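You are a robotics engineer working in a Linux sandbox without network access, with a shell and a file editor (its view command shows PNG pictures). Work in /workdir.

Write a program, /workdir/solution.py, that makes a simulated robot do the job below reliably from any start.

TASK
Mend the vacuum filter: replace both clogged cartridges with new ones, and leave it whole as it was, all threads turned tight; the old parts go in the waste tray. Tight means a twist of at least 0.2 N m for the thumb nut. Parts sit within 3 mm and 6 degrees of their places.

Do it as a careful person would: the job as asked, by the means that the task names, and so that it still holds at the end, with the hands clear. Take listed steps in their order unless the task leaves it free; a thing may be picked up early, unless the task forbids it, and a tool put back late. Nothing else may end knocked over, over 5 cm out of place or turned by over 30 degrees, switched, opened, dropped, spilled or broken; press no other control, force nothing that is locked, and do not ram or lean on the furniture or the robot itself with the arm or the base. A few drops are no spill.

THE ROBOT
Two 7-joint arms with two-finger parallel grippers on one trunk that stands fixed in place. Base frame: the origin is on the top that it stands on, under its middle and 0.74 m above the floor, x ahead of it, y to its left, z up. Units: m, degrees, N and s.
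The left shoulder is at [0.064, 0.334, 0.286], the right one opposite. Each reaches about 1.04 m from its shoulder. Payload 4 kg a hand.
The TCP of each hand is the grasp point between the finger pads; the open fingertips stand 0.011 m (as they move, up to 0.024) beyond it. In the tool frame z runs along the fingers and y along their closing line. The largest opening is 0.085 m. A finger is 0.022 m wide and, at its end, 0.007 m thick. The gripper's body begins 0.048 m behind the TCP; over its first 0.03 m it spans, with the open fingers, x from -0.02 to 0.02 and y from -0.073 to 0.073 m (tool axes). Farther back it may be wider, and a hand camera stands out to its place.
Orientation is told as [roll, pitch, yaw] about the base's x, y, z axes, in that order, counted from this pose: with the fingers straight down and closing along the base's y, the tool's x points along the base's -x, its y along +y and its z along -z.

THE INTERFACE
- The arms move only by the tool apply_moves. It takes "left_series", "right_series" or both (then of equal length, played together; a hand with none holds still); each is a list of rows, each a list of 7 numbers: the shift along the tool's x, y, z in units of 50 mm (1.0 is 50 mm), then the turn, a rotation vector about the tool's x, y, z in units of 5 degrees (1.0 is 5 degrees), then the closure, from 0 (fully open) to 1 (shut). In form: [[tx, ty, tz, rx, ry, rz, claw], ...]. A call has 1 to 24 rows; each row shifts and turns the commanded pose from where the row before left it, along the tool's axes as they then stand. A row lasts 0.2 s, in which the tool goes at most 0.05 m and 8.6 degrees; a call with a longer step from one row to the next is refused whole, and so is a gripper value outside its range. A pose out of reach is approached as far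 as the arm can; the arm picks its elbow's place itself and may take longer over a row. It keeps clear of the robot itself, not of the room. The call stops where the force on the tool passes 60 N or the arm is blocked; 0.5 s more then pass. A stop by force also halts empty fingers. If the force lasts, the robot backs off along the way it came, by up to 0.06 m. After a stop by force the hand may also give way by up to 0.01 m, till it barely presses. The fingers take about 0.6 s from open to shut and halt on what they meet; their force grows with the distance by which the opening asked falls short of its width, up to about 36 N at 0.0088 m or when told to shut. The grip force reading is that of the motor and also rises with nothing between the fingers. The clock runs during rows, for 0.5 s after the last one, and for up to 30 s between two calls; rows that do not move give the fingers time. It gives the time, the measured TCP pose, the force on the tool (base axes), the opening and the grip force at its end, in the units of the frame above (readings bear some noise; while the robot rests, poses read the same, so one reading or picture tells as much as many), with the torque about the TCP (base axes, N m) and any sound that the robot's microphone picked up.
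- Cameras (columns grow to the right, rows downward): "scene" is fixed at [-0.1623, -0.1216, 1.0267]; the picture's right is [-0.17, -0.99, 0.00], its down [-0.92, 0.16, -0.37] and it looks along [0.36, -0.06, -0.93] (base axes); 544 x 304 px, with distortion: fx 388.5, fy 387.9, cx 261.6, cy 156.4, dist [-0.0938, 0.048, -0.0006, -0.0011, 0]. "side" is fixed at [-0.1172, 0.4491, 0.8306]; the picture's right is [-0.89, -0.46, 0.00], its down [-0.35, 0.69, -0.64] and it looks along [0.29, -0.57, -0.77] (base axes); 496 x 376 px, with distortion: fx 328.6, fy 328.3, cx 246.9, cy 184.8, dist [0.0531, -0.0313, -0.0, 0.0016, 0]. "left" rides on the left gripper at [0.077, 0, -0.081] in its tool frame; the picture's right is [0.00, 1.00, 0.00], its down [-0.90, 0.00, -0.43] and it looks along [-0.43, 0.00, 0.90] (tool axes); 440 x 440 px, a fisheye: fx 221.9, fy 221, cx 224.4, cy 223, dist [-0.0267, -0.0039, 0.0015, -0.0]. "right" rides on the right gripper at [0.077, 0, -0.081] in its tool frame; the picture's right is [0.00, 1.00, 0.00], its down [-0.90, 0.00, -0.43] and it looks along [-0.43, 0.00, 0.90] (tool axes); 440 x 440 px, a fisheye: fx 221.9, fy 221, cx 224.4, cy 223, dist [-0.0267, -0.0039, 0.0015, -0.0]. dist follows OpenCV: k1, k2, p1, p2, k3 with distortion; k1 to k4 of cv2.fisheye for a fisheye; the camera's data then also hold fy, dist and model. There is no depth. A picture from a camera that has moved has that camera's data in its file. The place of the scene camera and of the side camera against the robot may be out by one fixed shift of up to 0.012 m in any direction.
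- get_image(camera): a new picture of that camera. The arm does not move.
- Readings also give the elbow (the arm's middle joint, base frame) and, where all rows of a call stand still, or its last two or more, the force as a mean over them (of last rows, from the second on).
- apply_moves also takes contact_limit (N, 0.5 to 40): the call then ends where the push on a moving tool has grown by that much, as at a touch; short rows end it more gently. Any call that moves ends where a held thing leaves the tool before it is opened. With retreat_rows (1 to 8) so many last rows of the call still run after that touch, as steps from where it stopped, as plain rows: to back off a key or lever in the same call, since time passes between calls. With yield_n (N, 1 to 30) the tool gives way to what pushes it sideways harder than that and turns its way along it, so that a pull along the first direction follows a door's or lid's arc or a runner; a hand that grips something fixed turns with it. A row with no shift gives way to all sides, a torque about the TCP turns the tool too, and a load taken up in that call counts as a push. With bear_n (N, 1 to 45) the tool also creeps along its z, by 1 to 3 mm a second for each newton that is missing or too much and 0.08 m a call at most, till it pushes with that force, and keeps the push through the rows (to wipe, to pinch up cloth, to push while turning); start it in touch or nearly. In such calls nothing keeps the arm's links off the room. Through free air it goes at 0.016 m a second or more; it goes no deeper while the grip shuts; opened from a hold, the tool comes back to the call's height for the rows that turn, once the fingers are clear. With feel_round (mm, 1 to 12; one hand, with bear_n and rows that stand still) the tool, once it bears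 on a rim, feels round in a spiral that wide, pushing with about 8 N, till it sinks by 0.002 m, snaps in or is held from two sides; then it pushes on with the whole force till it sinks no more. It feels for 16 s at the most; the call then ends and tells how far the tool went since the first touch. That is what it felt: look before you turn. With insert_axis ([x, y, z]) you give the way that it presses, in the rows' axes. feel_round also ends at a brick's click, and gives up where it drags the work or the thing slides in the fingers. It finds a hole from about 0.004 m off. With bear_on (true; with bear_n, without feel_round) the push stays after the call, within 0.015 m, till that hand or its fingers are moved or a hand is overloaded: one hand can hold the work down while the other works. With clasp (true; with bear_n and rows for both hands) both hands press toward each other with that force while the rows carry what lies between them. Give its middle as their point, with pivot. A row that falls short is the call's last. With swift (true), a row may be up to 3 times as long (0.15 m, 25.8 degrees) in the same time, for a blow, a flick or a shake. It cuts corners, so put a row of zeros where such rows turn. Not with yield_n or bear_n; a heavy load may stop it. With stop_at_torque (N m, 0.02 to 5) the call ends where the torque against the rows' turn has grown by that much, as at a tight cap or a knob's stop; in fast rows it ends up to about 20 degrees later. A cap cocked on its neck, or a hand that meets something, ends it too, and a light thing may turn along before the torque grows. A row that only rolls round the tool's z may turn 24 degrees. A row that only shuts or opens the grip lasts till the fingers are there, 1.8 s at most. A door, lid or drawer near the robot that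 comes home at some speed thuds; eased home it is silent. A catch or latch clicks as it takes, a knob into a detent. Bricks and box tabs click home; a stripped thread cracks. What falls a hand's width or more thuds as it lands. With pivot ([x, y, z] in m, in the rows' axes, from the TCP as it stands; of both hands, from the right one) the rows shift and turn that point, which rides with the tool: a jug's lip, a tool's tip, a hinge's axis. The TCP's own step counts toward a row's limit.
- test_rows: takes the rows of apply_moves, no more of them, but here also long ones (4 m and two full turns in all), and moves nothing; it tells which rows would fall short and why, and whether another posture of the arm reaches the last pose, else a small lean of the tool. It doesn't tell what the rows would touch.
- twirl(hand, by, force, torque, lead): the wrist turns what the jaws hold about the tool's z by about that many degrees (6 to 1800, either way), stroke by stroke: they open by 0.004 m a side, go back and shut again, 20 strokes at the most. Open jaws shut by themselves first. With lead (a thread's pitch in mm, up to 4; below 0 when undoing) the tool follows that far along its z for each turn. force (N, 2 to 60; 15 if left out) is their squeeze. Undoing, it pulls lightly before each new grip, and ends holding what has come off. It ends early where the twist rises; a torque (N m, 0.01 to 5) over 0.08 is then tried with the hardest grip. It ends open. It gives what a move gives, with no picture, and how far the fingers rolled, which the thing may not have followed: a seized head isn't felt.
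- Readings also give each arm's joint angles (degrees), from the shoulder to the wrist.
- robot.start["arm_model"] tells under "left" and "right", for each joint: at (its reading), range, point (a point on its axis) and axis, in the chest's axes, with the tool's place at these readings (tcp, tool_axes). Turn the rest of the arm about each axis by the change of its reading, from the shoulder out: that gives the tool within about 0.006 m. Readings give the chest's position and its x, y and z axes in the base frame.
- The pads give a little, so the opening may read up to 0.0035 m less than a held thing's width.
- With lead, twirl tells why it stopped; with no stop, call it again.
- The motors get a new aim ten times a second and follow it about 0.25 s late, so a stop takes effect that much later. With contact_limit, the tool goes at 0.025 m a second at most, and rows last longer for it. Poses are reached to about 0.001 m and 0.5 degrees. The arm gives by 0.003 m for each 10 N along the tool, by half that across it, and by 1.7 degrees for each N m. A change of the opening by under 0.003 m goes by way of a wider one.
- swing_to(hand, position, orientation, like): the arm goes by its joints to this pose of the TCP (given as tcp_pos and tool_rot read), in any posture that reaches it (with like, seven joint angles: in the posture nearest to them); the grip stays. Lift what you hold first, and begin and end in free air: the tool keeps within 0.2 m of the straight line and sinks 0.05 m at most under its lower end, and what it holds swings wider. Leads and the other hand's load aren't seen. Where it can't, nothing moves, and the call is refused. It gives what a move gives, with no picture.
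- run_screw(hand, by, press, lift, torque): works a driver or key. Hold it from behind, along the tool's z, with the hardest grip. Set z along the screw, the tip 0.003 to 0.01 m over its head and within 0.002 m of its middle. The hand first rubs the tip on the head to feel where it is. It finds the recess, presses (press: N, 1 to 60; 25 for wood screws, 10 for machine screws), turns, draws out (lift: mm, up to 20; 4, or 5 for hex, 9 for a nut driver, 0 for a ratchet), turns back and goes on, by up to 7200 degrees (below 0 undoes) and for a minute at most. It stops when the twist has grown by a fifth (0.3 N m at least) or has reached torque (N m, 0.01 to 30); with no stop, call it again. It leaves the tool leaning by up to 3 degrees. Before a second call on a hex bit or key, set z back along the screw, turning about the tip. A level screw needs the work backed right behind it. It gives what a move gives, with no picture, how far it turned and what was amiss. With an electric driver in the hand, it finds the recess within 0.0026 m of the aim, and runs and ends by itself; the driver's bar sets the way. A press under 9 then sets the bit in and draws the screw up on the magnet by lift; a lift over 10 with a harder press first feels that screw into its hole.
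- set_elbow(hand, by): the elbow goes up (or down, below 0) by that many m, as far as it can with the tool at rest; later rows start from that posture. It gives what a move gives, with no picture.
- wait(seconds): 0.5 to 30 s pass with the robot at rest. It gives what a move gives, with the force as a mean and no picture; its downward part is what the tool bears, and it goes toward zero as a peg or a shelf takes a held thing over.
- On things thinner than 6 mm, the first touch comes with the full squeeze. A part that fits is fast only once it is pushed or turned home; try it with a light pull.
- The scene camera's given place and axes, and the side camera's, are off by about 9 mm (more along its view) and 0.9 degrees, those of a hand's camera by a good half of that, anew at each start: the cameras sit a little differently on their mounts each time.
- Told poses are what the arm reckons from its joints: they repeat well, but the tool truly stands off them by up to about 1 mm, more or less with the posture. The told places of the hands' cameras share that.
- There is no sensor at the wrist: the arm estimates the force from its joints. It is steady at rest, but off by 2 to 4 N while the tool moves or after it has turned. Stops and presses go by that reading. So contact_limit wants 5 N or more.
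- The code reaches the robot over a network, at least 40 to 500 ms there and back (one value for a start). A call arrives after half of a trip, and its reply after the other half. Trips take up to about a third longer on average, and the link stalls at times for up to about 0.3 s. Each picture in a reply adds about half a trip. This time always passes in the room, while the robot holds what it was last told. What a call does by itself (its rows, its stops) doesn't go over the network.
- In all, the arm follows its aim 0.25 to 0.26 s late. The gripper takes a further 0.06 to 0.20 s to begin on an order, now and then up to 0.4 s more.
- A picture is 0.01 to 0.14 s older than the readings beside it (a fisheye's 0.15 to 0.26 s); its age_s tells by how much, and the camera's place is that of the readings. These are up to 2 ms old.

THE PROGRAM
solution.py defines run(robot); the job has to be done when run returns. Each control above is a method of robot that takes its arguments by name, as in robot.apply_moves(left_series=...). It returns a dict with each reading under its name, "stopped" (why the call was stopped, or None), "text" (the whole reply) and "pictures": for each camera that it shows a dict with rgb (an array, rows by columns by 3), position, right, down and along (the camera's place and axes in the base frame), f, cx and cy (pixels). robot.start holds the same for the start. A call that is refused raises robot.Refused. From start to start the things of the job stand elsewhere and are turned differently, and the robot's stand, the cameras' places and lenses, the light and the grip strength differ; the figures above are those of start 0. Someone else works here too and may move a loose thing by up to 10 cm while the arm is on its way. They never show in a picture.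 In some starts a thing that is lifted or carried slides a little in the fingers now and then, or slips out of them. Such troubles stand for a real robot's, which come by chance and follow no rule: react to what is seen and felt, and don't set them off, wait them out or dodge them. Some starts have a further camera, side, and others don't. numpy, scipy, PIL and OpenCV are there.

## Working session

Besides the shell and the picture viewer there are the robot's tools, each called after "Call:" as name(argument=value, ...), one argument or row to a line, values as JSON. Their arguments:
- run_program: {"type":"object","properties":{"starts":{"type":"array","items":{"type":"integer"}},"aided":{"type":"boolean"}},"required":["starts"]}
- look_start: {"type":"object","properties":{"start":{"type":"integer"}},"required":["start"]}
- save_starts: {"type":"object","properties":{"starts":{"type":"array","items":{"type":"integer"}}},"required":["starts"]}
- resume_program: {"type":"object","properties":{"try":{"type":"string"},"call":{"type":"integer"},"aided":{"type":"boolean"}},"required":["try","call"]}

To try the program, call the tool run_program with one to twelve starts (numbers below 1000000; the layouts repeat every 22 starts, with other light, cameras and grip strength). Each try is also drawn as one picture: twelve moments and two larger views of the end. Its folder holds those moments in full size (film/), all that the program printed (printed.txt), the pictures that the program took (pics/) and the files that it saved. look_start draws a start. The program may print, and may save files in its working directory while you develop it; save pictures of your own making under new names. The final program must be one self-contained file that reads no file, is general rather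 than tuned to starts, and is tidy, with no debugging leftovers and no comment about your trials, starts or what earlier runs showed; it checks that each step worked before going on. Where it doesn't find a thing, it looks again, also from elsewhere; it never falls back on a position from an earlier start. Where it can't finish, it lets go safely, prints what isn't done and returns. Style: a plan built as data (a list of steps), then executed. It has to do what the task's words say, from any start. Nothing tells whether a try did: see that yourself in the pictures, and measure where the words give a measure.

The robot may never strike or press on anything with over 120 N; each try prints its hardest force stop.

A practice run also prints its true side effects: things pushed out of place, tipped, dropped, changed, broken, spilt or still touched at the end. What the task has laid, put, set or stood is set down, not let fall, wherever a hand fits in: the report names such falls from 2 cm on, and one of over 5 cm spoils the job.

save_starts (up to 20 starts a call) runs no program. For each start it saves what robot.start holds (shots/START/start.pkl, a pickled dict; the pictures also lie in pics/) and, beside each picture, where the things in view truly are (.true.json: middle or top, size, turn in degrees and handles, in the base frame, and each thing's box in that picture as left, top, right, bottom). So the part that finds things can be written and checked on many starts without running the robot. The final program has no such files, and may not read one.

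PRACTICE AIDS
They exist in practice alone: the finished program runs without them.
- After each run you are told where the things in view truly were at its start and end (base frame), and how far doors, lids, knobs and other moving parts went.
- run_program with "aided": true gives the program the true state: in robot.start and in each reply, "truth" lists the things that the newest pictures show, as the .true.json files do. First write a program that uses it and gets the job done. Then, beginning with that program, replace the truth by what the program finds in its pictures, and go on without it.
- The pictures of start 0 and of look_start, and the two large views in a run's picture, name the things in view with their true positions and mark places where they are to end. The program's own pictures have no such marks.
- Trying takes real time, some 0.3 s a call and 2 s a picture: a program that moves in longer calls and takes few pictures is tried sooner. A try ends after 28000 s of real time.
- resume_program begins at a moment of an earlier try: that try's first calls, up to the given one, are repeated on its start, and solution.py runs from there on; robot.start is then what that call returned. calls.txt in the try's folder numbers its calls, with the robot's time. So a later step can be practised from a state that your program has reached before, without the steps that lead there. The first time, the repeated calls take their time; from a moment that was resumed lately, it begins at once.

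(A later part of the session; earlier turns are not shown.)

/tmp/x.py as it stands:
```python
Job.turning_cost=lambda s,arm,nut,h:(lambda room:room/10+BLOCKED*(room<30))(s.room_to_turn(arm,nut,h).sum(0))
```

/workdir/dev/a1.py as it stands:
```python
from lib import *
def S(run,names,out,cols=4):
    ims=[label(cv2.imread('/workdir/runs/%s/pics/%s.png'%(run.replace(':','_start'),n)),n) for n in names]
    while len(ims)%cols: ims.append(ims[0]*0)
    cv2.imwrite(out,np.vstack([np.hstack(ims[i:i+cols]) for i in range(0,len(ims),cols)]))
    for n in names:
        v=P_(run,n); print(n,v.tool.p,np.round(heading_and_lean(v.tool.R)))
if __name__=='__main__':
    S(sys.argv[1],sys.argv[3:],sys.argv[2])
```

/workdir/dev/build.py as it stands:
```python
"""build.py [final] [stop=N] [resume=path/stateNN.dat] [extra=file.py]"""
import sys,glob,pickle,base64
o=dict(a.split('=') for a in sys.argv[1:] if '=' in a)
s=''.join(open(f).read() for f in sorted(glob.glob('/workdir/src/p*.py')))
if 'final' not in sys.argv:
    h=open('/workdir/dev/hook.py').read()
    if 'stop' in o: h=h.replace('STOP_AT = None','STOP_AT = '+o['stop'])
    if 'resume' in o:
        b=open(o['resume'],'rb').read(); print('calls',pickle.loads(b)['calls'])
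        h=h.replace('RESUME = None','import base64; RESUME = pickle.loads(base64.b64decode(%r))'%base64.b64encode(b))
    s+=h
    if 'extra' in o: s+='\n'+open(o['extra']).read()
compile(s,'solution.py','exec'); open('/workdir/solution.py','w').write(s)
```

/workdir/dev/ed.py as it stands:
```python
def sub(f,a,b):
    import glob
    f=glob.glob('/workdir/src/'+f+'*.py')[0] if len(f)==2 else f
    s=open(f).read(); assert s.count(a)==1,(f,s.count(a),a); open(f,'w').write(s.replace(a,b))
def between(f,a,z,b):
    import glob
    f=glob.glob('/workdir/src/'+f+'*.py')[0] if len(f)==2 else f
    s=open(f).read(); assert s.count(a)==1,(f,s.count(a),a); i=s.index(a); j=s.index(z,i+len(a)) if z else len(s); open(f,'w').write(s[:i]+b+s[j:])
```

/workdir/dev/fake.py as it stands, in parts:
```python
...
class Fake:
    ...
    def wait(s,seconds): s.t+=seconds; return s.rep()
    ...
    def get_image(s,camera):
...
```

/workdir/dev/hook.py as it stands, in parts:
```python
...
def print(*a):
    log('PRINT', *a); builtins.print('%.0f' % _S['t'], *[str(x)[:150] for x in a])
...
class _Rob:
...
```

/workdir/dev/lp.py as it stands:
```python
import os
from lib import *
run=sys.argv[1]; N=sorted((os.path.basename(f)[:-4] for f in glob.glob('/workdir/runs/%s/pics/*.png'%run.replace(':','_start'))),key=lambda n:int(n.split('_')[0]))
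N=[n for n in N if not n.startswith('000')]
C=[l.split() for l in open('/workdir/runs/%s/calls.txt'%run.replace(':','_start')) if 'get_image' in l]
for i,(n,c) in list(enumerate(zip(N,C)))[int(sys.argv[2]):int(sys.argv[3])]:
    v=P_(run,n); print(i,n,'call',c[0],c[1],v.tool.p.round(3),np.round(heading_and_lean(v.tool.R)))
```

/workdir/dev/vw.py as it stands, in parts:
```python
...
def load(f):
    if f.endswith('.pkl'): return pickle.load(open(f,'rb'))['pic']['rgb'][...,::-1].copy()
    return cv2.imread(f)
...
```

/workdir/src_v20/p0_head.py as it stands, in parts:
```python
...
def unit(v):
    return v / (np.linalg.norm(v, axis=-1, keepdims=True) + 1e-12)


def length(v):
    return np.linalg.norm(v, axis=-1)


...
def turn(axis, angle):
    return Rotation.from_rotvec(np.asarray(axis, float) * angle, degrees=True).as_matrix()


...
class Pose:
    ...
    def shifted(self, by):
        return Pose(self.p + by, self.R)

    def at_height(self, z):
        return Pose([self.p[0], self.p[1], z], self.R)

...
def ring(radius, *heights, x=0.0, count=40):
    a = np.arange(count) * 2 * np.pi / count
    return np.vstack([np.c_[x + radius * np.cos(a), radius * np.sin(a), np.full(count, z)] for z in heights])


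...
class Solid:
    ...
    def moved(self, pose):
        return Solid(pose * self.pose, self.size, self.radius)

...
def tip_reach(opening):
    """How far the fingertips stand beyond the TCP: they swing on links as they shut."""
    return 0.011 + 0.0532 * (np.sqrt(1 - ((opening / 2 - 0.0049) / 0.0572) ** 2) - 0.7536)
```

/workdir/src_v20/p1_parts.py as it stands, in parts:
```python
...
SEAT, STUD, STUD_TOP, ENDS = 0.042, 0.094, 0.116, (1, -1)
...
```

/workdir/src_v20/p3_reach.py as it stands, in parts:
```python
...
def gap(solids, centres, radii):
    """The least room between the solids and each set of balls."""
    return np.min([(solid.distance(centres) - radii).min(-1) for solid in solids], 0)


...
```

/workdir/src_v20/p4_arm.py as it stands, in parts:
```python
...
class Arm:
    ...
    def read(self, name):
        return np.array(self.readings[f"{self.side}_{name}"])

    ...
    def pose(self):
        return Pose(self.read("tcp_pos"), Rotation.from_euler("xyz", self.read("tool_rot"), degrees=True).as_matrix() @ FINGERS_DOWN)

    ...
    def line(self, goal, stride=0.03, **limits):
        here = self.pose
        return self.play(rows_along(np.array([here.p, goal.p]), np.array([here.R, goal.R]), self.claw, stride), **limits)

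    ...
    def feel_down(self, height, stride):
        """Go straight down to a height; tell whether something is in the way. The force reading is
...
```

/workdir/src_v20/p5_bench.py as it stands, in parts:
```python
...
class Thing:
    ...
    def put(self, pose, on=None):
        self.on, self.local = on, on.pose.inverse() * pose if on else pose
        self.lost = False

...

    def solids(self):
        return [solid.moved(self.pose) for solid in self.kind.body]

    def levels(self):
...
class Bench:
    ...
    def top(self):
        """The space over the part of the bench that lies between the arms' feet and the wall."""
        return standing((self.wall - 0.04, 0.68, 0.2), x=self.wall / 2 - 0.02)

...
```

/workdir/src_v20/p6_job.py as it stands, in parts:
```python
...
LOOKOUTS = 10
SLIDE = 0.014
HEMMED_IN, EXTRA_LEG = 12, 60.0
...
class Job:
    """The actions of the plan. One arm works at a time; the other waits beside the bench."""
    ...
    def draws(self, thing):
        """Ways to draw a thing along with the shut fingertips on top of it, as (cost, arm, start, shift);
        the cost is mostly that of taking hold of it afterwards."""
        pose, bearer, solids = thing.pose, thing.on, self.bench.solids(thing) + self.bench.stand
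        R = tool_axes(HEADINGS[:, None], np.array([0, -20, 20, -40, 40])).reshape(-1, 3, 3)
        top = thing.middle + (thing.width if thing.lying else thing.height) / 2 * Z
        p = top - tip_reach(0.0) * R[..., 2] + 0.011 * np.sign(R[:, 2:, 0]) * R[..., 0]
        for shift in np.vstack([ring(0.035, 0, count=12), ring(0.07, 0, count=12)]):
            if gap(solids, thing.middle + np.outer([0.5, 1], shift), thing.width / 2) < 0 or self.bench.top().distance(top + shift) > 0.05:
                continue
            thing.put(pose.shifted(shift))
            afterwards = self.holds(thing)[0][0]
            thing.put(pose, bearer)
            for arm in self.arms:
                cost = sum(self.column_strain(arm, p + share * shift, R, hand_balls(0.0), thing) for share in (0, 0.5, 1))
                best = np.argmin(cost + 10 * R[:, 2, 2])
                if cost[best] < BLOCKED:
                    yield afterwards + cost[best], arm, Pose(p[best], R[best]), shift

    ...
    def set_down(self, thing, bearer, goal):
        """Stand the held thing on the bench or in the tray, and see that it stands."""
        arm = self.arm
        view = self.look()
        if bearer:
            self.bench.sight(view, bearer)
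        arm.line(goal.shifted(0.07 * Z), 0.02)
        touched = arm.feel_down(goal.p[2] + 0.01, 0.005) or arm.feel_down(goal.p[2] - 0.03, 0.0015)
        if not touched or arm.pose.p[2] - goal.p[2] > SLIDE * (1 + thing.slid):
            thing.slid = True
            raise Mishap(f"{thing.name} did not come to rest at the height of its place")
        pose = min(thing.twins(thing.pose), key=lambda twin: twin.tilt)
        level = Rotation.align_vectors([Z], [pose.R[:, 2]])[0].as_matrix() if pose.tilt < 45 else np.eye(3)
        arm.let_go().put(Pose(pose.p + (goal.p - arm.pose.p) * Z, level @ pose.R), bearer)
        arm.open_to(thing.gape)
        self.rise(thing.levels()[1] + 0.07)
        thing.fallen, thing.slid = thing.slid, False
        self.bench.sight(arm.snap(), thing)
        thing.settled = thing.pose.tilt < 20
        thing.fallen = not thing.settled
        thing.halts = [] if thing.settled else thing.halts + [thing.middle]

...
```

View /workdir/v/x.png

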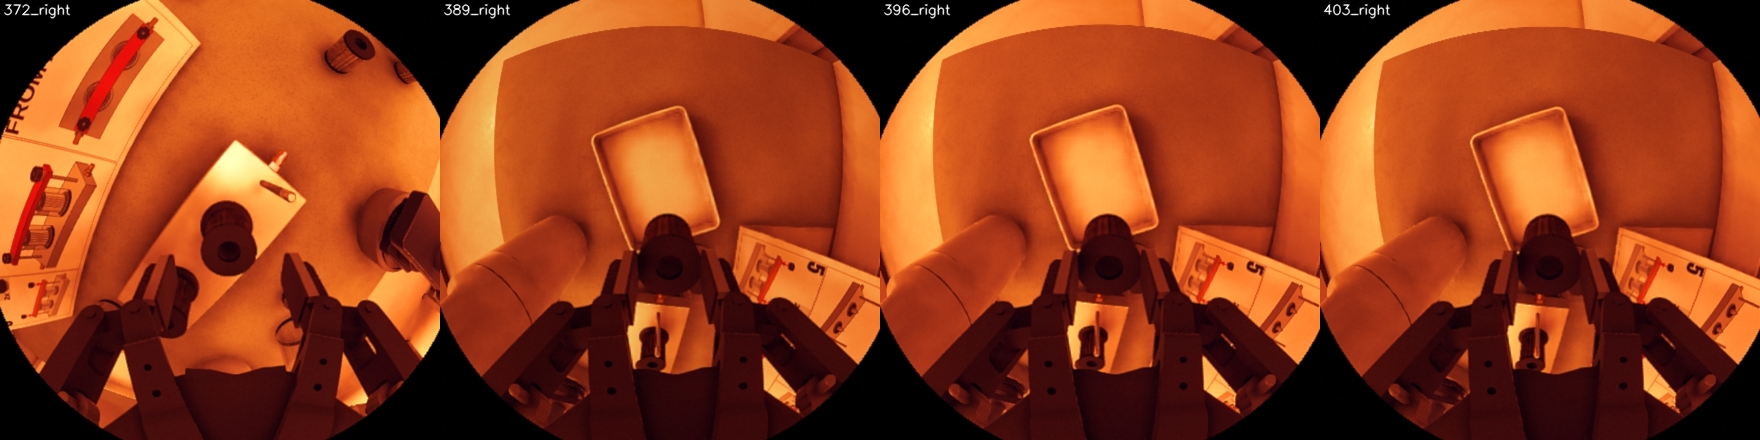

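```bash
cd /workdir/dev; python3 lp.py 038:231 28 60; sed -n '420,470p' ../runs/038_start231/calls.txt | tr '\n' ';'; cat > mky.py <<'EOF'
"""mky.py LAYOUT SIDE BODYFILE: experiment on a resumed unlogged run"""
import sys,pickle,os,json,textwrap
k,side,body=sys.argv[1:4]
am=pickle.load(open(f'/workdir/shots/{k}/start.pkl','rb'))['arm_model']
open('/tmp/x.py','w').write('''
false=False; AM=%s
def run(robot):
    rob=_Rob(robot); rob.start.update(robot.wait(seconds=0.5)); rob.start['arm_model']=AM
    job=_S['job']=Job(rob); arm=job.arm=job.arms[%r=='left']; bench=job.bench
    def tr(name):
        T=robot.get_image(camera=arm.side)['truth']
        n=min((t for t in T if t['name']==name),key=lambda t:length(arm.pose.p-t['centre']),default={})
        print('hand',arm.pose.p,name,n.get('centre'),n.get('tilt'),arm.read('force'),arm.read('opening')); return T
%s
'''%(json.dumps(am,default=lambda a:a.tolist()),side,textwrap.indent(open(body).read(),'    ')))
os.system('python3 build.py extra=/tmp/x.py')
EOF
cat > /tmp/b.py <<'EOF'
arm.claw=1.0
tr('clogged cartridge')
arm.line(arm.pose.at_height(0.119),0.02); tr('clogged cartridge')
print(arm.feel_down(0.059,0.005)); tr('clogged cartridge')
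print(arm.feel_down(0.02,0.0015)); tr('clogged cartridge')
EOF
python3 mky.py $((231%22)) right /tmp/b.py
```

```text
28 372_right call 330 617.3 [0.187 0.1   0.135] [-60.  10.]
29 389_right call 346 641.8 [0.22  0.384 0.2  ] [90. 10.]
30 396_right call 353 651.7 [0.221 0.385 0.199] [90. 10.]
31 403_right call 360 661.6 [0.221 0.385 0.199] [90. 10.]
32 411_right call 367 671.2 [0.222 0.384 0.199] [90. 10.]
33 418_right call 374 681.0 [0.222 0.385 0.199] [90. 10.]
34 425_right call 381 690.8 [0.222 0.385 0.199] [90. 10.]
35 432_right call 388 700.4 [0.222 0.385 0.199] [90. 10.]
36 440_right call 395 710.1 [0.222 0.385 0.2  ] [90. 10.]
37 447_right call 402 719.7 [0.222 0.385 0.199] [90. 10.]
38 454_right call 409 729.6 [0.222 0.386 0.2  ] [90. 10.]
39 461_right call 416 739.5 [0.222 0.385 0.2  ] [90. 10.]
40 469_right call 423 749.6 [0.221 0.385 0.199] [90. 10.]
41 483_right call 437 770.9 [0.099 0.192 0.2  ] [30. 10.]
42 490_right call 444 780.6 [0.099 0.192 0.199] [30. 10.]
43 498_right call 451 790.3 [0.1   0.191 0.2  ] [30. 10.]
420 747.5 s apply_moves;421 748.5 s swing_to;422 749.5 s wait;423 749.6 s get_image;424 751.3 s apply_moves;425 754.1 s apply_moves;426 755.2 s apply_moves;427 757.5 s apply_moves;428 761.4 s swing_to;429 762.7 s swing_to;430 763.9 s swing_to;431 765.1 s swing_to;432 766.4 s swing_to;433 767.6 s swing_to;434 768.7 s swing_to;435 769.8 s swing_to;436 770.9 s wait;437 770.9 s get_image;438 772.6 s apply_moves;439 775.1 s apply_moves;440 776.2 s apply_moves;441 778.6 s apply_moves;442 779.5 s swing_to;443 780.5 s wait;444 780.6 s get_image;445 782.3 s apply_moves;446 784.9 s apply_moves;447 785.9 s apply_moves;448 788.4 s apply_moves;449 789.2 s swing_to;450 790.3 s wait;451 790.3 s get_image;452 792.1 s apply_moves;453 794.7 s apply_moves;454 795.8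 s apply_moves;
```

Call:
resume_program(
  try="038_start231",
  call=346,
  aided=true,
)

```text
start 231: the program ran to its end; ended at 652 s after 10 calls; force stops 0; side effects: twin old is still touched; picture: runs/039_start231/film.png
truly, at the start (base frame, m): filter manifold middle [0.194, 0.139, 0.058], turned -99.0 degrees; new cartridge middle [0.168, -0.141, 0.028], turned -108.0 degrees; filter bowl middle [0.2, 0.181, 0.064], turned -99.0 degrees; new cartridge middle [0.073, -0.224, 0.028], turned -82.0 degrees; filter bowl middle [0.188, 0.098, 0.064], turned -99.0 degrees; filter yoke middle [0.194, 0.139, 0.104], turned -99.0 degrees; thumb nut middle [0.208, 0.232, 0.119], turned -99.0 degrees; thumb nut middle [0.18, 0.047, 0.119], turned -99.0 degrees; clogged cartridge middle [0.2, 0.181, 0.063], turned -99.0 degrees; clogged cartridge middle [0.188, 0.098, 0.063], turned -99.0 degrees; waste tray top [0.21, 0.423, 0.004], turned -72.0 degrees; leaflet middle [0.413, 0.145, 0.133], turned -92.0 degrees; door lever middle [0.464, 0.862, 0.281], turned to -0.0 degrees (shut 0.0, open 40.0); waste tray middle [0.21, 0.423, 0.015], turned -72.0 degrees
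truly, at the end (base frame, m): filter manifold middle [0.194, 0.139, 0.058], turned -99.0 degrees; new cartridge middle [0.168, -0.141, 0.028], turned -108.0 degrees; filter bowl middle [0.26, 0.304, 0.034], turned -114.0 degrees; new cartridge middle [0.073, -0.224, 0.028], turned -82.0 degrees; filter bowl middle [0.02, 0.193, 0.034], turned 155.0 degrees; filter yoke middle [0.421, -0.225, 0.006], turned -114.0 degrees; thumb nut middle [0.068, 0.143, 0.009], turned -152.0 degrees; thumb nut middle [0.371, -0.146, 0.009], turned -158.0 degrees; clogged cartridge middle [0.2, 0.18, 0.063], turned -99.0 degrees; clogged cartridge middle [0.22, 0.385, 0.032], turned 46.0 degrees; waste tray top [0.21, 0.423, 0.004], turned -72.0 degrees; waste tray middle [0.21, 0.423, 0.015], turned -72.0 degrees; leaflet middle [0.413, 0.145, 0.133], turned -92.0 degrees
truly, parts that move: door lever turns from 0 (shut) to 40 (open) degrees: -0 at the start, -0 to -0 on the way, -0 at the end
0 hand [0.2201 0.3837 0.2002] clogged cartridge [0.22, 0.386, 0.152] 1 [-1.5 -0.7  0. ] 0.0368
645 hand [0.2198 0.3841 0.1185] clogged cartridge [0.22, 0.386, 0.07] 1 [-1.1 -0.1 -1.7] 0.0368
648 True
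648 hand [0.2197 0.3843 0.0808] clogged cartridge [0.22, 0.386, 0.032] 1 [-0.2 -0.9  1. ] 0.0368
652 True
652 hand [0.2198 0.3839 0.0807] clogged cartridge [0.22, 0.385, 0.032] 1 [0.1 0.1 1.3] 0.0368
```

```bash
cd /workdir/dev; python3 a1.py 038:226 ../v/x.png 691_right 710_right 713_right 726_right; cat > /tmp/b.py <<'EOF'
arm.claw=1.0
tr('filter bowl')
arm.line(arm.pose.at_height(0.121),0.02); tr('filter bowl')
print(arm.feel_down(0.061,0.005)); tr('filter bowl')
EOF
python3 mky.py $((226%22)) right /tmp/b.py
```

```text
691_right [0.0212 0.1927 0.112 ] [-120.    0.]
710_right [ 0.1451 -0.0224  0.1991] [-45.  -0.]
713_right [ 0.1453 -0.0244  0.1611] [-45.  -0.]
726_right [0.0209 0.1763 0.1989] [-45.   0.]
```

View /workdir/v/x.png

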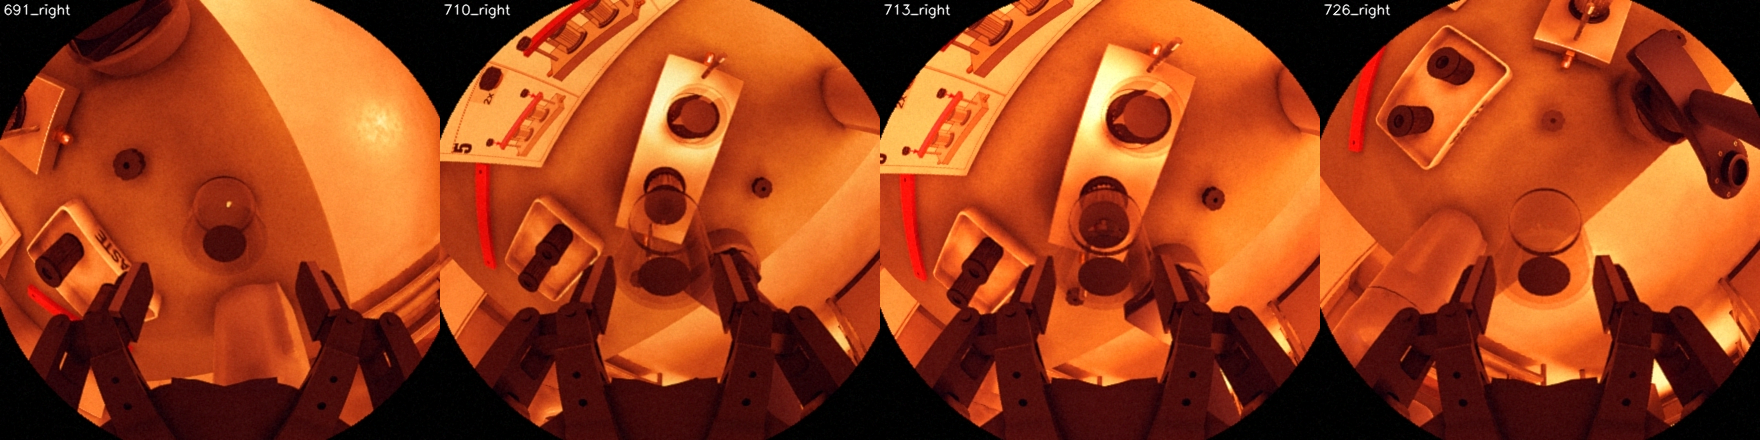

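Call:
resume_program(
  try="038_start226",
  call=672,
  aided=true,
)

```text
start 226: the program ran to its end; ended at 1187 s after 7 calls; force stops 0; side effects: twin bowl is still touched; picture: runs/040_start226/film.png
truly, at the start (base frame, m): filter manifold middle [0.163, -0.062, 0.058], turned -63.0 degrees; new cartridge middle [-0.021, -0.257, 0.028], turned -74.0 degrees; filter bowl middle [0.144, -0.025, 0.064], turned -63.0 degrees; new cartridge middle [0.175, -0.273, 0.028], turned -58.0 degrees; filter bowl middle [0.182, -0.1, 0.064], turned -63.0 degrees; filter yoke middle [0.163, -0.062, 0.104], turned -63.0 degrees; thumb nut middle [0.12, 0.021, 0.119], turned -63.0 degrees; thumb nut middle [0.205, -0.146, 0.119], turned -63.0 degrees; clogged cartridge middle [0.144, -0.025, 0.063], turned -63.0 degrees; clogged cartridge middle [0.182, -0.1, 0.063], turned -63.0 degrees; waste tray top [0.202, 0.18, 0.004], turned -90.0 degrees; leaflet middle [0.4, -0.126, 0.133], turned -85.0 degrees; waste tray middle [0.202, 0.18, 0.015], turned -90.0 degrees
truly, at the end (base frame, m): filter manifold middle [0.164, -0.061, 0.058], turned -64.0 degrees; new cartridge middle [0.145, -0.024, 0.063], turned -134.0 degrees; filter bowl middle [0.018, 0.178, 0.034], turned -5.0 degrees; new cartridge middle [0.182, -0.099, 0.063], turned -104.0 degrees; filter bowl middle [0.182, -0.099, 0.064], turned -152.0 degrees; filter yoke middle [0.34, 0.24, 0.006], turned -63.0 degrees; thumb nut middle [0.068, 0.113, 0.009], turned -156.0 degrees; thumb nut middle [0.051, -0.112, 0.009], turned -119.0 degrees; clogged cartridge middle [0.202, 0.221, 0.032], turned -108.0 degrees; clogged cartridge middle [0.201, 0.141, 0.032], turned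 -64.0 degrees; waste tray top [0.202, 0.18, 0.004], turned -90.0 degrees; waste tray middle [0.202, 0.18, 0.015], turned -90.0 degrees
truly, parts that move: door lever turns from 0 (shut) to 40 (open) degrees: -0 at the start, -0 to -0 on the way, -0 at the end
0 hand [0.0202 0.1762 0.2002] filter bowl [0.019, 0.177, 0.152] 1 [ 1.9 -0.6  0.1] 0.0561
1183 hand [0.0202 0.1759 0.121 ] filter bowl [0.019, 0.177, 0.072] 1 [0.4 0.4 0. ] 0.0561
1187 True
1187 hand [0.0194 0.1768 0.0829] filter bowl [0.018, 0.178, 0.034] 1 [-1.2 -1.2 -0.6] 0.0561
```

```bash
cd /workdir/dev; cat ../runs/038_start230/printed.txt | cut -c1-150; python3 lp.py 038:230 55 75; python3 a1.py 038:230 ../v/x.png 701_right 712_right 717_right 721_right 724_right 727_right 731_right 735_right >/dev/null; cat drop.py; cat rep.sh; cat orc.py
```

```text
lift off the second bowl: bowl 2 slipped out of the fingers
fit the first new cartridge: new cartridge 1 has been moved
put the yoke back: yoke slipped out of the fingers
put the yoke back: the fingers did not find yoke
put the yoke back: no hand could get at yoke
put the yoke back: no hand could get at yoke
put the yoke back: no hand could get at yoke
put the yoke back: yoke is nowhere to be seen
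put the yoke back: no hand could get at yoke
put the yoke back: no hand could get at yoke
put the yoke back: yoke is nowhere to be seen
put the yoke back: no hand could get at yoke
put the yoke back: no hand could get at yoke
put the yoke back: yoke is nowhere to be seen
Not done: put the yoke back; screw the first thumb nut on; screw the second thumb nut on; tighten the second thumb nut; tighten the first thumb nut; l
55 634_right call 581 1080.1 [0.179 0.224 0.199] [-15. -10.]
56 643_right call 589 1093.6 [0.18  0.224 0.138] [-15. -10.]
57 648_right call 594 1099.3 [0.181 0.224 0.199] [-15.   0.]
58 651_right call 597 1102.4 [0.18  0.224 0.112] [-15.   0.]
59 660_right call 606 1118.6 [0.171 0.019 0.199] [-60.   0.]
60 665_right call 611 1123.5 [0.171 0.019 0.161] [-60.   0.]
61 683_right call 628 1159.5 [0.066 0.112 0.199] [103.   0.]
62 686_right call 631 1162.7 [0.066 0.113 0.056] [103.   0.]
63 698_right call 643 1179.2 [ 0.169 -0.023  0.199] [88.  0.]
64 701_right call 646 1185.3 [ 0.169 -0.023  0.154] [87.  0.]
65 712_right call 657 1208.2 [ 0.145 -0.011  0.339] [165.  -0.]
66 717_right call 661 1218.5 [ 0.127 -0.079  0.339] [45.  0.]
67 721_right call 665 1233.4 [ 0.144 -0.011  0.34 ] [165.   0.]
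68 724_right call 668 1237.5 [0.162 0.056 0.339] [165.   0.]
69 727_right call 671 1246.9 [0.184 0.134 0.339] [135.   0.]
70 731_right call 675 1255.6 [ 0.127 -0.079  0.339] [165.   0.]
71 735_right call 679 1268.6 [ 0.189 -0.104  0.339] [60.  1.]
72 740_right call 683 1286.5 [ 0.145 -0.011  0.339] [165.   0.]
73 743_right call 686 1290.5 [0.163 0.056 0.339] [165.   0.]
74 746_right call 689 1296.3 [0.183 0.134 0.34 ] [135.   0.]
"""drop.py a:b [step=i dbg=1]: one drop in every step"""
from orc import *
import copy
KINDS={id(k):k for k in (NUT,BOWL,CLOGGED,FRESH,YOKE,MANIFOLD,TRAY,LEAFLET)}
def one(k,i,f,verbose=False):
    g=F[0]=copy.deepcopy(f,dict(KINDS)); g.rng=np.random.default_rng(k*100+i); g.nslip=g.takes; g.hits=[]; buf=io.StringIO(); t0=time.time(); n0=g.takes
    DBG[0]=g if verbose else None
    with contextlib.redirect_stdout(sys.stdout if verbose else buf):
        try: ok=attempt(g.job,*PLAN[i])
        except Exception: print(traceback.format_exc()); ok=False
    L=[l.split(': ',1)[-1] for l in buf.getvalue().splitlines()]
    L=[(f'{n}x ' if (n:=len(list(x)))>1 else '')+l for l,x in itertools.groupby(L)]
    if not ok: cv2.imwrite(f'/workdir/v/top{k}_{i}.png',topdown(g))
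    if L or not ok: print(k,i,'OK' if ok else 'FAIL','takes %d cpu %.0f'%(g.takes-n0,time.time()-t0),'; '.join(L).replace('cartridge','c'),sorted(set(g.hits)) or '',flush=True)
    F[0]=f; DBG[0]=None; return g
def layout(k,only=None,verbose=False):
    Fake.tips=1; Fake.slide=0; f=F[0]=Orc(k,.01,0,0); job=f.job=Job(f)
    for i,step in enumerate(PLAN[:22]):
        if i>=8: job.survey=[]
        if i>=8 and only in (None,i):
            g=one(k,i,f,verbose)
            if only: return g
        with contextlib.redirect_stdout(io.StringIO()):
            if not attempt(job,*step): return print(k,i,'BASEFAIL',file=sys.stderr)
if __name__=='__main__':
    opts=dict(a.split('=') for a in sys.argv[1:] if '=' in a); a=sys.argv[1]
    if 'dbg' in opts: trace()
    for k in (range(*map(int,a.split(':'))) if ':' in a else [int(a)]): layout(k,int(opts['step']) if 'step' in opts else None,'dbg' in opts)
cat /tmp/b1.txt /tmp/b2.txt | grep -c "^[0-9]"; grep -h "FAIL\|no \|\['\|does not" /tmp/b1.txt /tmp/b2.txt | sed "s/\['twirl air'\]//" | grep "FAIL\|no \|\['\|does not" | sed 's/ slipped out of the fingers/ slip/g; s/the fingers did not find/miss/g; s/ has been moved/ mv/g; s/no hand could get at/NOHAND/g' | tr -s ' ' | cut -c1-330
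"""orc.py first last [jit=] [move=] [slip=] [tips=] [dbg=step]: planner test with an oracle for vision; case k uses layout k%22"""
from fake import *
import io,contextlib
F=[None]
def visible(B,view,p):
    if not view.shows(view.project(p[None]))[0] and length(view.tool.inverse()(p)[:2])>.06: return False
    if length(p-view.eye)>.62: return False
    rays=p+np.linspace(.02,.9,40)[:,None]*(view.eye-p)
    return all(s.distance(rays).min()>0 for s in B.stand+(F[0].B.leaflet.solids()[1:] if p[2]<.1 else []))
def noisy(t,view):
    d=length(t.middle-view.eye); r=F[0].rng; s=.0003+.012*d*d*(1.5 if t.kind in (LEAFLET,TRAY) else .2 if t.on or t.kind is MANIFOLD else 1)
    return t.pose.nudged(np.r_[r.normal(0,s,2),0,0,0,r.normal(0,s*200)])
def like(B,thing):
    c=[t for t in F[0].B.things.values() if t.kind is thing.kind]
    for o in B.things.values():
        if o is not thing and o.kind is thing.kind and not o.lost and len(c)>1 and not (o.on and getattr(o.on,'lost',0)):
            c.remove(min(c,key=lambda t:length(t.middle-o.middle)))
    return c
def same(thing,P):
    if thing.round and P.tilt<5: return Pose(P.p,thing.pose.R if thing.local and thing.pose.tilt<5 else P.R)
    if thing.local: return max(thing.twins(P),key=lambda w:w.R[:,2*thing.round]@thing.pose.R[:,2*thing.round])
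    return P
def measure(B,view,thing):
    seen=float(visible(B,view,thing.middle)); t=min(like(B,thing),key=lambda t:length(t.middle-thing.middle))
    if length(t.middle-thing.middle)<.014: return Fit(same(thing,noisy(t,view)),.9,seen)
    return Fit(thing.pose,.1,seen)
def candidates(B,view,thing,within,least):
    for t in like(B,thing):
        if visible(B,view,t.middle) and (not thing.local or length((t.middle-thing.middle)[:2])<within) and (thing.fallen or t.pose.tilt<20): yield Fit(same(thing,noisy(t,view)),.9,1)
def in_hand(B,view,thing):
    h=[v for v in F[0].held.values() if v]; return Fit(same(thing,h[0][0].pose),.9,1) if h else Fit(thing.pose,0,1)
Bench.measure,Bench.candidates,Bench.in_hand=measure,candidates,in_hand
lib.fit=lambda views,model,pose,*a,**k: Fit(F[0].B.leaflet.pose.nudged(np.r_[F[0].rng.normal(0,.0015,2),0,0,0,F[0].rng.normal(0,.4)]),.9,1) if model is LEAFLET.outline else Fit(same(F[0].job.bench.manifold,F[0].B.manifold.pose),.9,1)
class Orc(Fake):
    def __init__(s,k,jit,move,slip):
        Fake.__init__(s,k%22,k//22); B=s.B; r=s.rng
        for th in B.others():
            if not th.on and k>=22:
                old=th.pose; P=old*flat(0,0,r.uniform(-3,3)*(th is not B.leaflet))
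                if th is B.leaflet: th.put(P.shifted([0,r.uniform(-jit,jit),0]))
                elif not s.place_near(th,P,0,jit): th.put(old)
        s.nmove=r.integers(0,16) if r.random()<move else -1; s.nslip=r.integers(0,16) if r.random()<slip else -1; s.takes=0; s.wasopen=True
    def disturb(s,h):
        B=s.B
        if s.held[h] and s.wasopen: s.takes+=1
        s.wasopen=not s.held[h]
        if s.takes>=s.nmove>=0 and not s.held[h] and s.tool[h].p[2]>.17:
            for th in B.others():
                if not th.on and th.slot and length((th.middle-s.tool[h].p)[:2])<.03 and 'reach' in [x.name for x in traceback.extract_stack()] and s.target is not None and length(s.target.middle-th.middle)<.02:
                    s.nmove=-1
                    if s.place_near(th,th.pose*flat(0,0,s.rng.uniform(-25,25)*(not th.round)),.04,.1): print('[moved',th.name,'to',th.pose.p[:2].round(3),']')
        if s.held[h] and s.takes==s.nslip+1 and s.tool[h].p[2]>.16 and s.rng.random()<.15:
            s.nslip=-9; s.slips=1; r=Fake.disturb(s,h); s.slips=0; return r
    target=None
    def get_image(s,camera):
        h=camera; t=s.tool[h]; p0=s.start['pictures'][h]; d=t*tool_of(s.start,h).inverse(); s.pics+=1; s.t+=.5
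        pic=dict(p0); pic.update(position=d(p0['position']),**{k:d.R@p0[k] for k in ('right','down','along')})
        return {'t':s.t,'pictures':{h:pic},'text':'','stopped':None}
_reach=Job.reach
def reach(job,thing,*a): F[0].target=thing; return _reach(job,thing,*a)
Job.reach=reach
def case(k,opts,until=None):
    Fake.tips=int(opts.get('tips',1)); f=F[0]=Orc(k,float(opts.get('jit',.01)),float(opts.get('move',1)),float(opts.get('slip',.6))); t0=time.time(); job=f.job=Job(f); buf=io.StringIO(); ok=True
    with contextlib.redirect_stdout(sys.stdout if 'dbg' in opts else buf):
        for i,step in enumerate(PLAN):
            if i==until: return job
            DBG[0]=f if i==int(opts.get('dbg',-1)) else None
            try: ok=attempt(job,*step)
            except Exception: print(traceback.format_exc()); ok=False
            if not ok: cv2.imwrite(f'v/top{k}.png',topdown(f)); break
    good=all((t.on is f.B.tray if t.kind is CLOGGED else t.on is f.B.manifold) for t in f.B.things.values() if t.slot)
    L=[l.split(': ',1)[-1] for l in buf.getvalue().splitlines() if 'tight:' not in l]
    L=[(f'{n}x ' if (n:=len(list(g)))>1 else '')+l for l,g in itertools.groupby(L)]
    print(k,'OK' if ok and good else f'FAIL@{i}','takes %d sim %.0f cpu %.0f'%(f.takes,f.t,time.time()-t0),'; '.join(L).replace('cartridge','c'),sorted(set(f.hits)) or '',flush=True); return job
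if __name__=='__main__':
    opts=dict(a.split('=') for a in sys.argv[1:] if '=' in a); ks=[a for a in sys.argv[1:] if '=' not in a]
    if 'dbg' in opts: trace()
    for a in ks:
        for k in (range(*map(int,a.split(':'))) if ':' in a else [int(a)]): case(k,opts)
```

View /workdir/v/x.png

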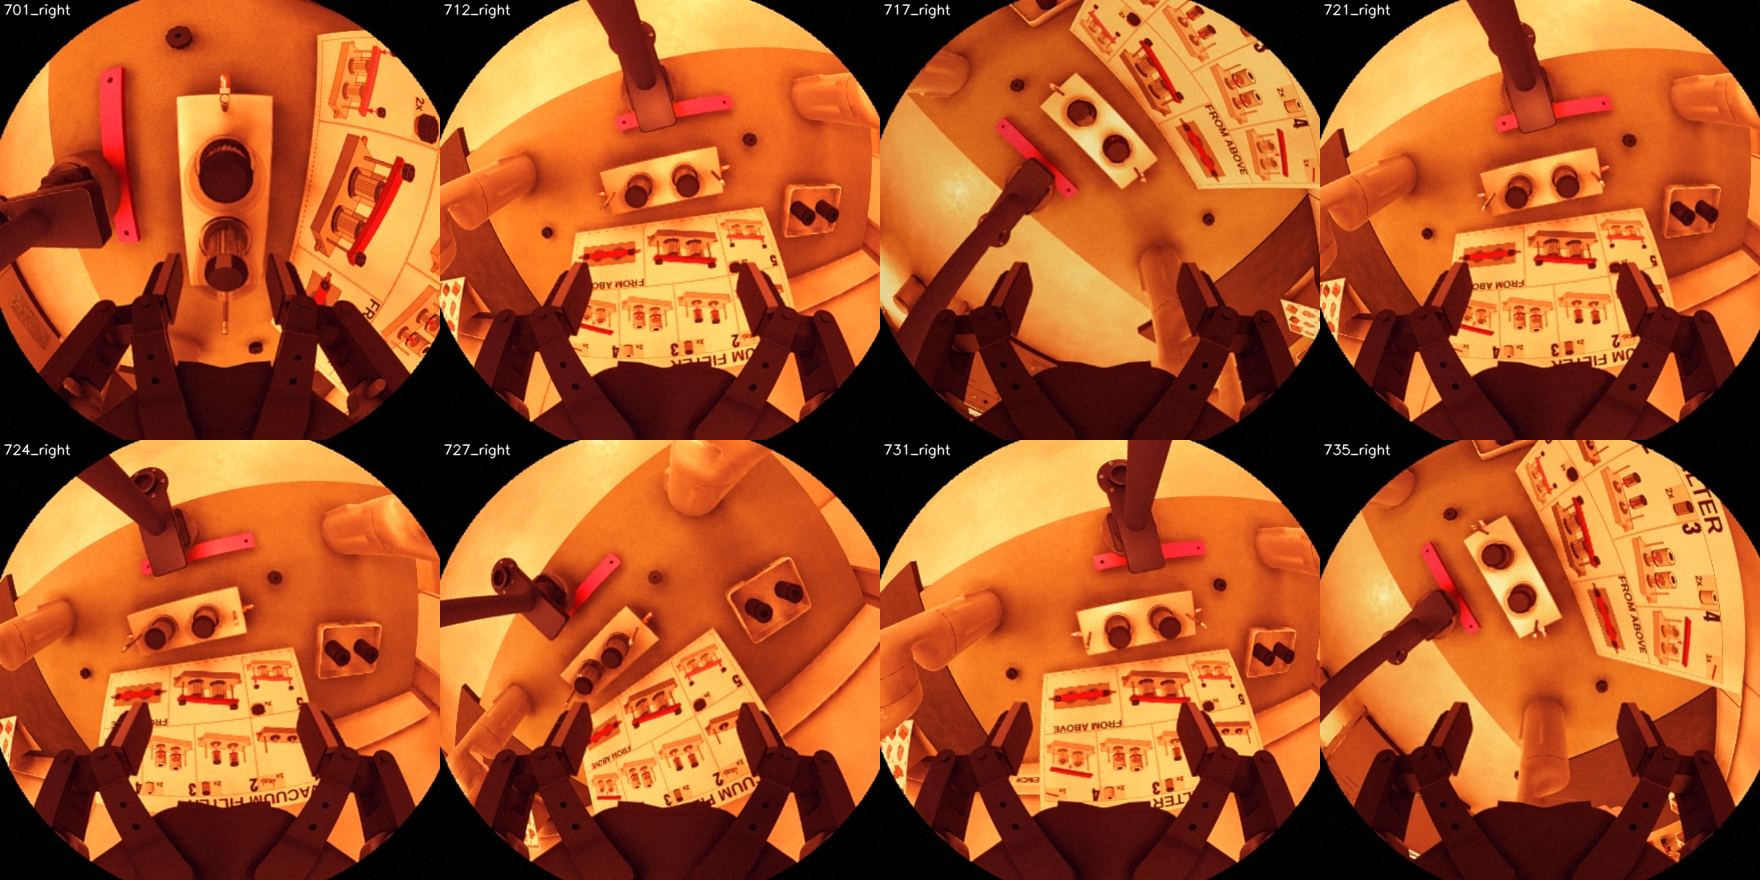

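View /workdir/runs/038_start230/film.png

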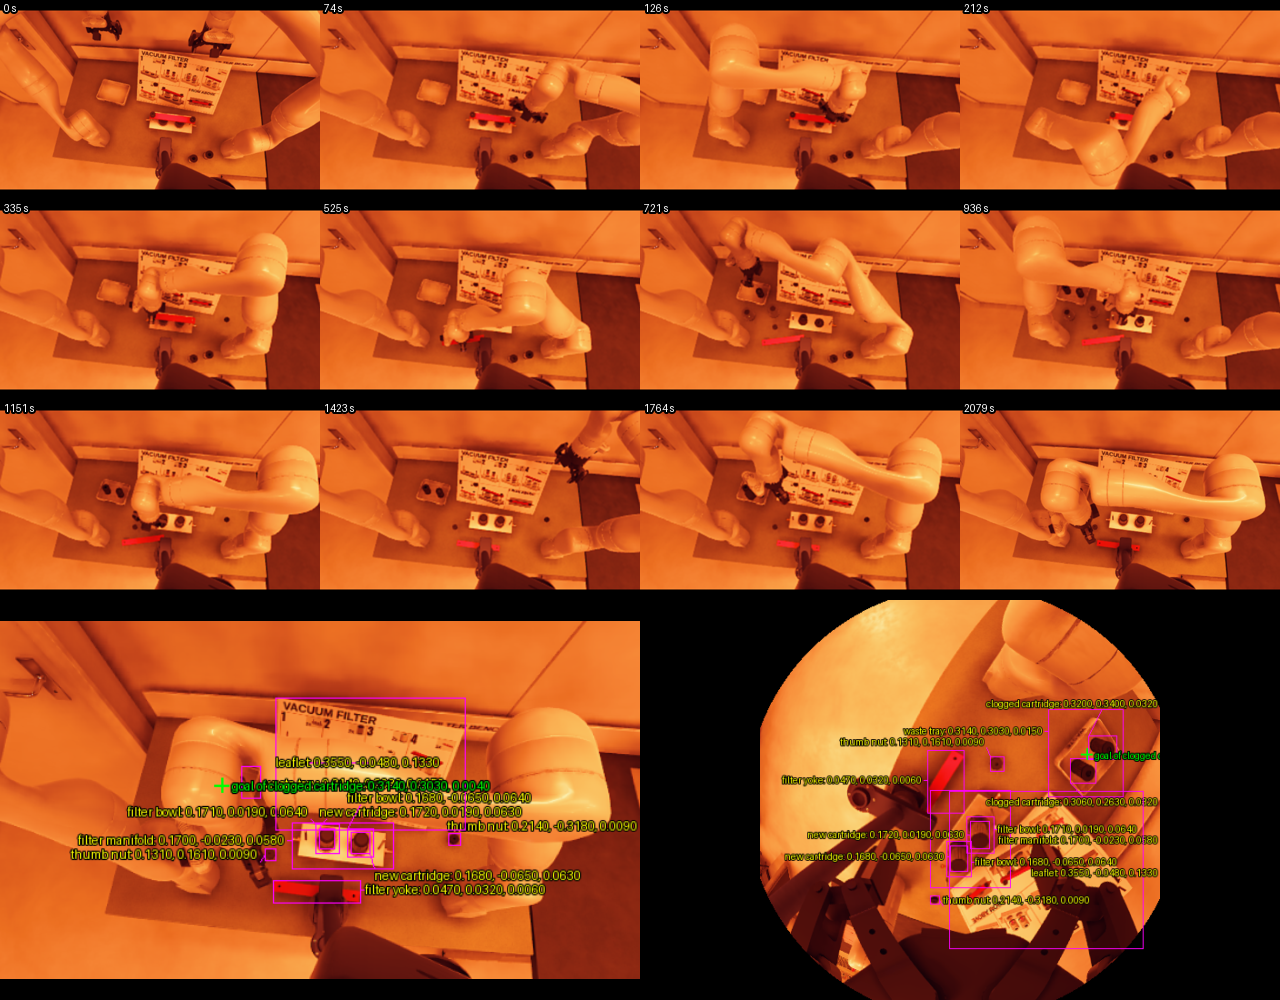

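```bash
cd /workdir/dev; cat > /tmp/e.py <<'EOF'
from ed import *
sub('p5','''    def solids(self):
        return [solid.moved(self.pose) for solid in self.kind.body]
''','''    def pulls(self):
        """Ways to draw it along the bench, as (point, shift): by its middle, or lengthwise by an end."""
        ends = [] if self.round else [end * unit(self.axis * [1, 1, 0]) for end in ENDS]
        return ([(self.middle, shift) for distance in (0.035, 0.07) for shift in ring(distance, 0, count=12)]
                + [(self.middle + STUD * end, distance * turn(Z, aside) @ end)
                   for end in ends for distance in (0.04, 0.08, 0.12) for aside in (0, -25, 25)])

    def solids(self):
        return [solid.moved(self.pose) for solid in self.kind.body]
''')
between('p6','        top = thing.middle + (thing.width if thing.lying','            thing.put(pose.shifted(shift))','''        rise = (thing.width if thing.lying else thing.height) / 2 * Z
        offsets = rise - tip_reach(0.0) * R[..., 2] + 0.011 * np.sign(R[:, 2:, 0]) * R[..., 0]
        for point, shift in thing.pulls():
            if gap(solids, point + np.outer([0.5, 1], shift), thing.width / 2) < 0 or self.bench.top().distance(point + shift) > 0.05:
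                continue
            p = point + offsets
''')
sub('p6','SLIDE = 0.014','SLIDE, LONG_SLIDE = 0.014, 0.05')
sub('p6','''        if not touched or arm.pose.p[2] - goal.p[2] > SLIDE * (1 + thing.slid):
            thing.slid = True
''','''        if not touched or arm.pose.p[2] - goal.p[2] > (LONG_SLIDE if thing.slid else SLIDE):
            thing.slid = True
            thing.halts.append(thing.middle)
''')
EOF
cat ed.py; python3 /tmp/e.py 2>&1 || PYTHONPATH=. python3 /tmp/e.py; sed -n '/def draws/,/def hold_over_slot/p' ../src/p6_job.py; grep -n "def tip_reach" -A4 ../src/*.py
```

```text
def sub(f,a,b):
    import glob
    f=glob.glob('/workdir/src/'+f+'*.py')[0] if len(f)==2 else f
    s=open(f).read(); assert s.count(a)==1,(f,s.count(a),a); open(f,'w').write(s.replace(a,b))
def between(f,a,z,b):
    import glob
    f=glob.glob('/workdir/src/'+f+'*.py')[0] if len(f)==2 else f
    s=open(f).read(); assert s.count(a)==1,(f,s.count(a),a); i=s.index(a); j=s.index(z,i+len(a)) if z else len(s); open(f,'w').write(s[:i]+b+s[j:])
Traceback (most recent call last):
  File "/tmp/e.py", line 1, in <module>
    from ed import *
ModuleNotFoundError: No module named 'ed'
    def draws(self, thing):
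        """Ways to draw a thing along with the shut fingertips on top of it, as (cost, arm, start, shift);
        the cost is mostly that of taking hold of it afterwards."""
        pose, bearer, solids = thing.pose, thing.on, self.bench.solids(thing) + self.bench.stand
        R = tool_axes(HEADINGS[:, None], np.array([0, -20, 20, -40, 40])).reshape(-1, 3, 3)
        rise = (thing.width if thing.lying else thing.height) / 2 * Z
        offsets = rise - tip_reach(0.0) * R[..., 2] + 0.011 * np.sign(R[:, 2:, 0]) * R[..., 0]
        for point, shift in thing.pulls():
            if gap(solids, point + np.outer([0.5, 1], shift), thing.width / 2) < 0 or self.bench.top().distance(point + shift) > 0.05:
                continue
            p = point + offsets
            thing.put(pose.shifted(shift))
            afterwards = self.holds(thing)[0][0]
            thing.put(pose, bearer)
            for arm in self.arms:
                cost = sum(self.column_strain(arm, p + share * shift, R, hand_balls(0.0), thing) for share in (0, 0.5, 1))
                best = np.argmin(cost + 10 * R[:, 2, 2])
                if cost[best] < BLOCKED:
                    yield afterwards + cost[best], arm, Pose(p[best], R[best]), shift

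    def draw_out(self, thing):
        """Draw a thing to where a hand gets at it more easily; it then has to be found again."""
        draws = sorted(self.draws(thing), key=lambda draw: draw[0])
        for _, arm, start, shift in draws[:1]:
            self.use(arm)
            self.travel(start.at_height(TRAVEL_HEIGHT))
            arm.open_to(0.0)
            if arm.feel_down(start.p[2] - 0.01, 0.004):
                arm.line(arm.pose.shifted(shift), 0.003, bear_n=4)
        thing.lose(missed=not draws)

    def set_down(self, thing, bearer, goal):
        """Stand the held thing on the bench or in the tray, and see that it stands."""
        arm = self.arm
        view = self.look()
        if bearer:
            self.bench.sight(view, bearer)
        arm.line(goal.shifted(0.07 * Z), 0.02)
        touched = arm.feel_down(goal.p[2] + 0.01, 0.005) or arm.feel_down(goal.p[2] - 0.03, 0.0015)
        if not touched or arm.pose.p[2] - goal.p[2] > (LONG_SLIDE if thing.slid else SLIDE):
            thing.slid = True
            thing.halts.append(thing.middle)
            raise Mishap(f"{thing.name} did not come to rest at the height of its place")
        pose = min(thing.twins(thing.pose), key=lambda twin: twin.tilt)
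        level = Rotation.align_vectors([Z], [pose.R[:, 2]])[0].as_matrix() if pose.tilt < 45 else np.eye(3)
        arm.let_go().put(Pose(pose.p + (goal.p - arm.pose.p) * Z, level @ pose.R), bearer)
        arm.open_to(thing.gape)
        self.rise(thing.levels()[1] + 0.07)
        thing.fallen, thing.slid = thing.slid, False
        self.bench.sight(arm.snap(), thing)
        thing.settled = thing.pose.tilt < 20
        thing.fallen = not thing.settled
        thing.halts = [] if thing.settled else thing.halts + [thing.middle]

    def hold_over_slot(self, thing, clearance):
../src/p0_head.py:136:def tip_reach(opening):
../src/p0_head.py-137-    """How far the fingertips stand beyond the TCP: they swing on links as they shut."""
../src/p0_head.py-138-    return 0.011 + 0.0532 * (np.sqrt(1 - ((opening / 2 - 0.0049) / 0.0572) ** 2) - 0.7536)
../src/p0_head.py-139-
../src/p0_head.py-140-
```

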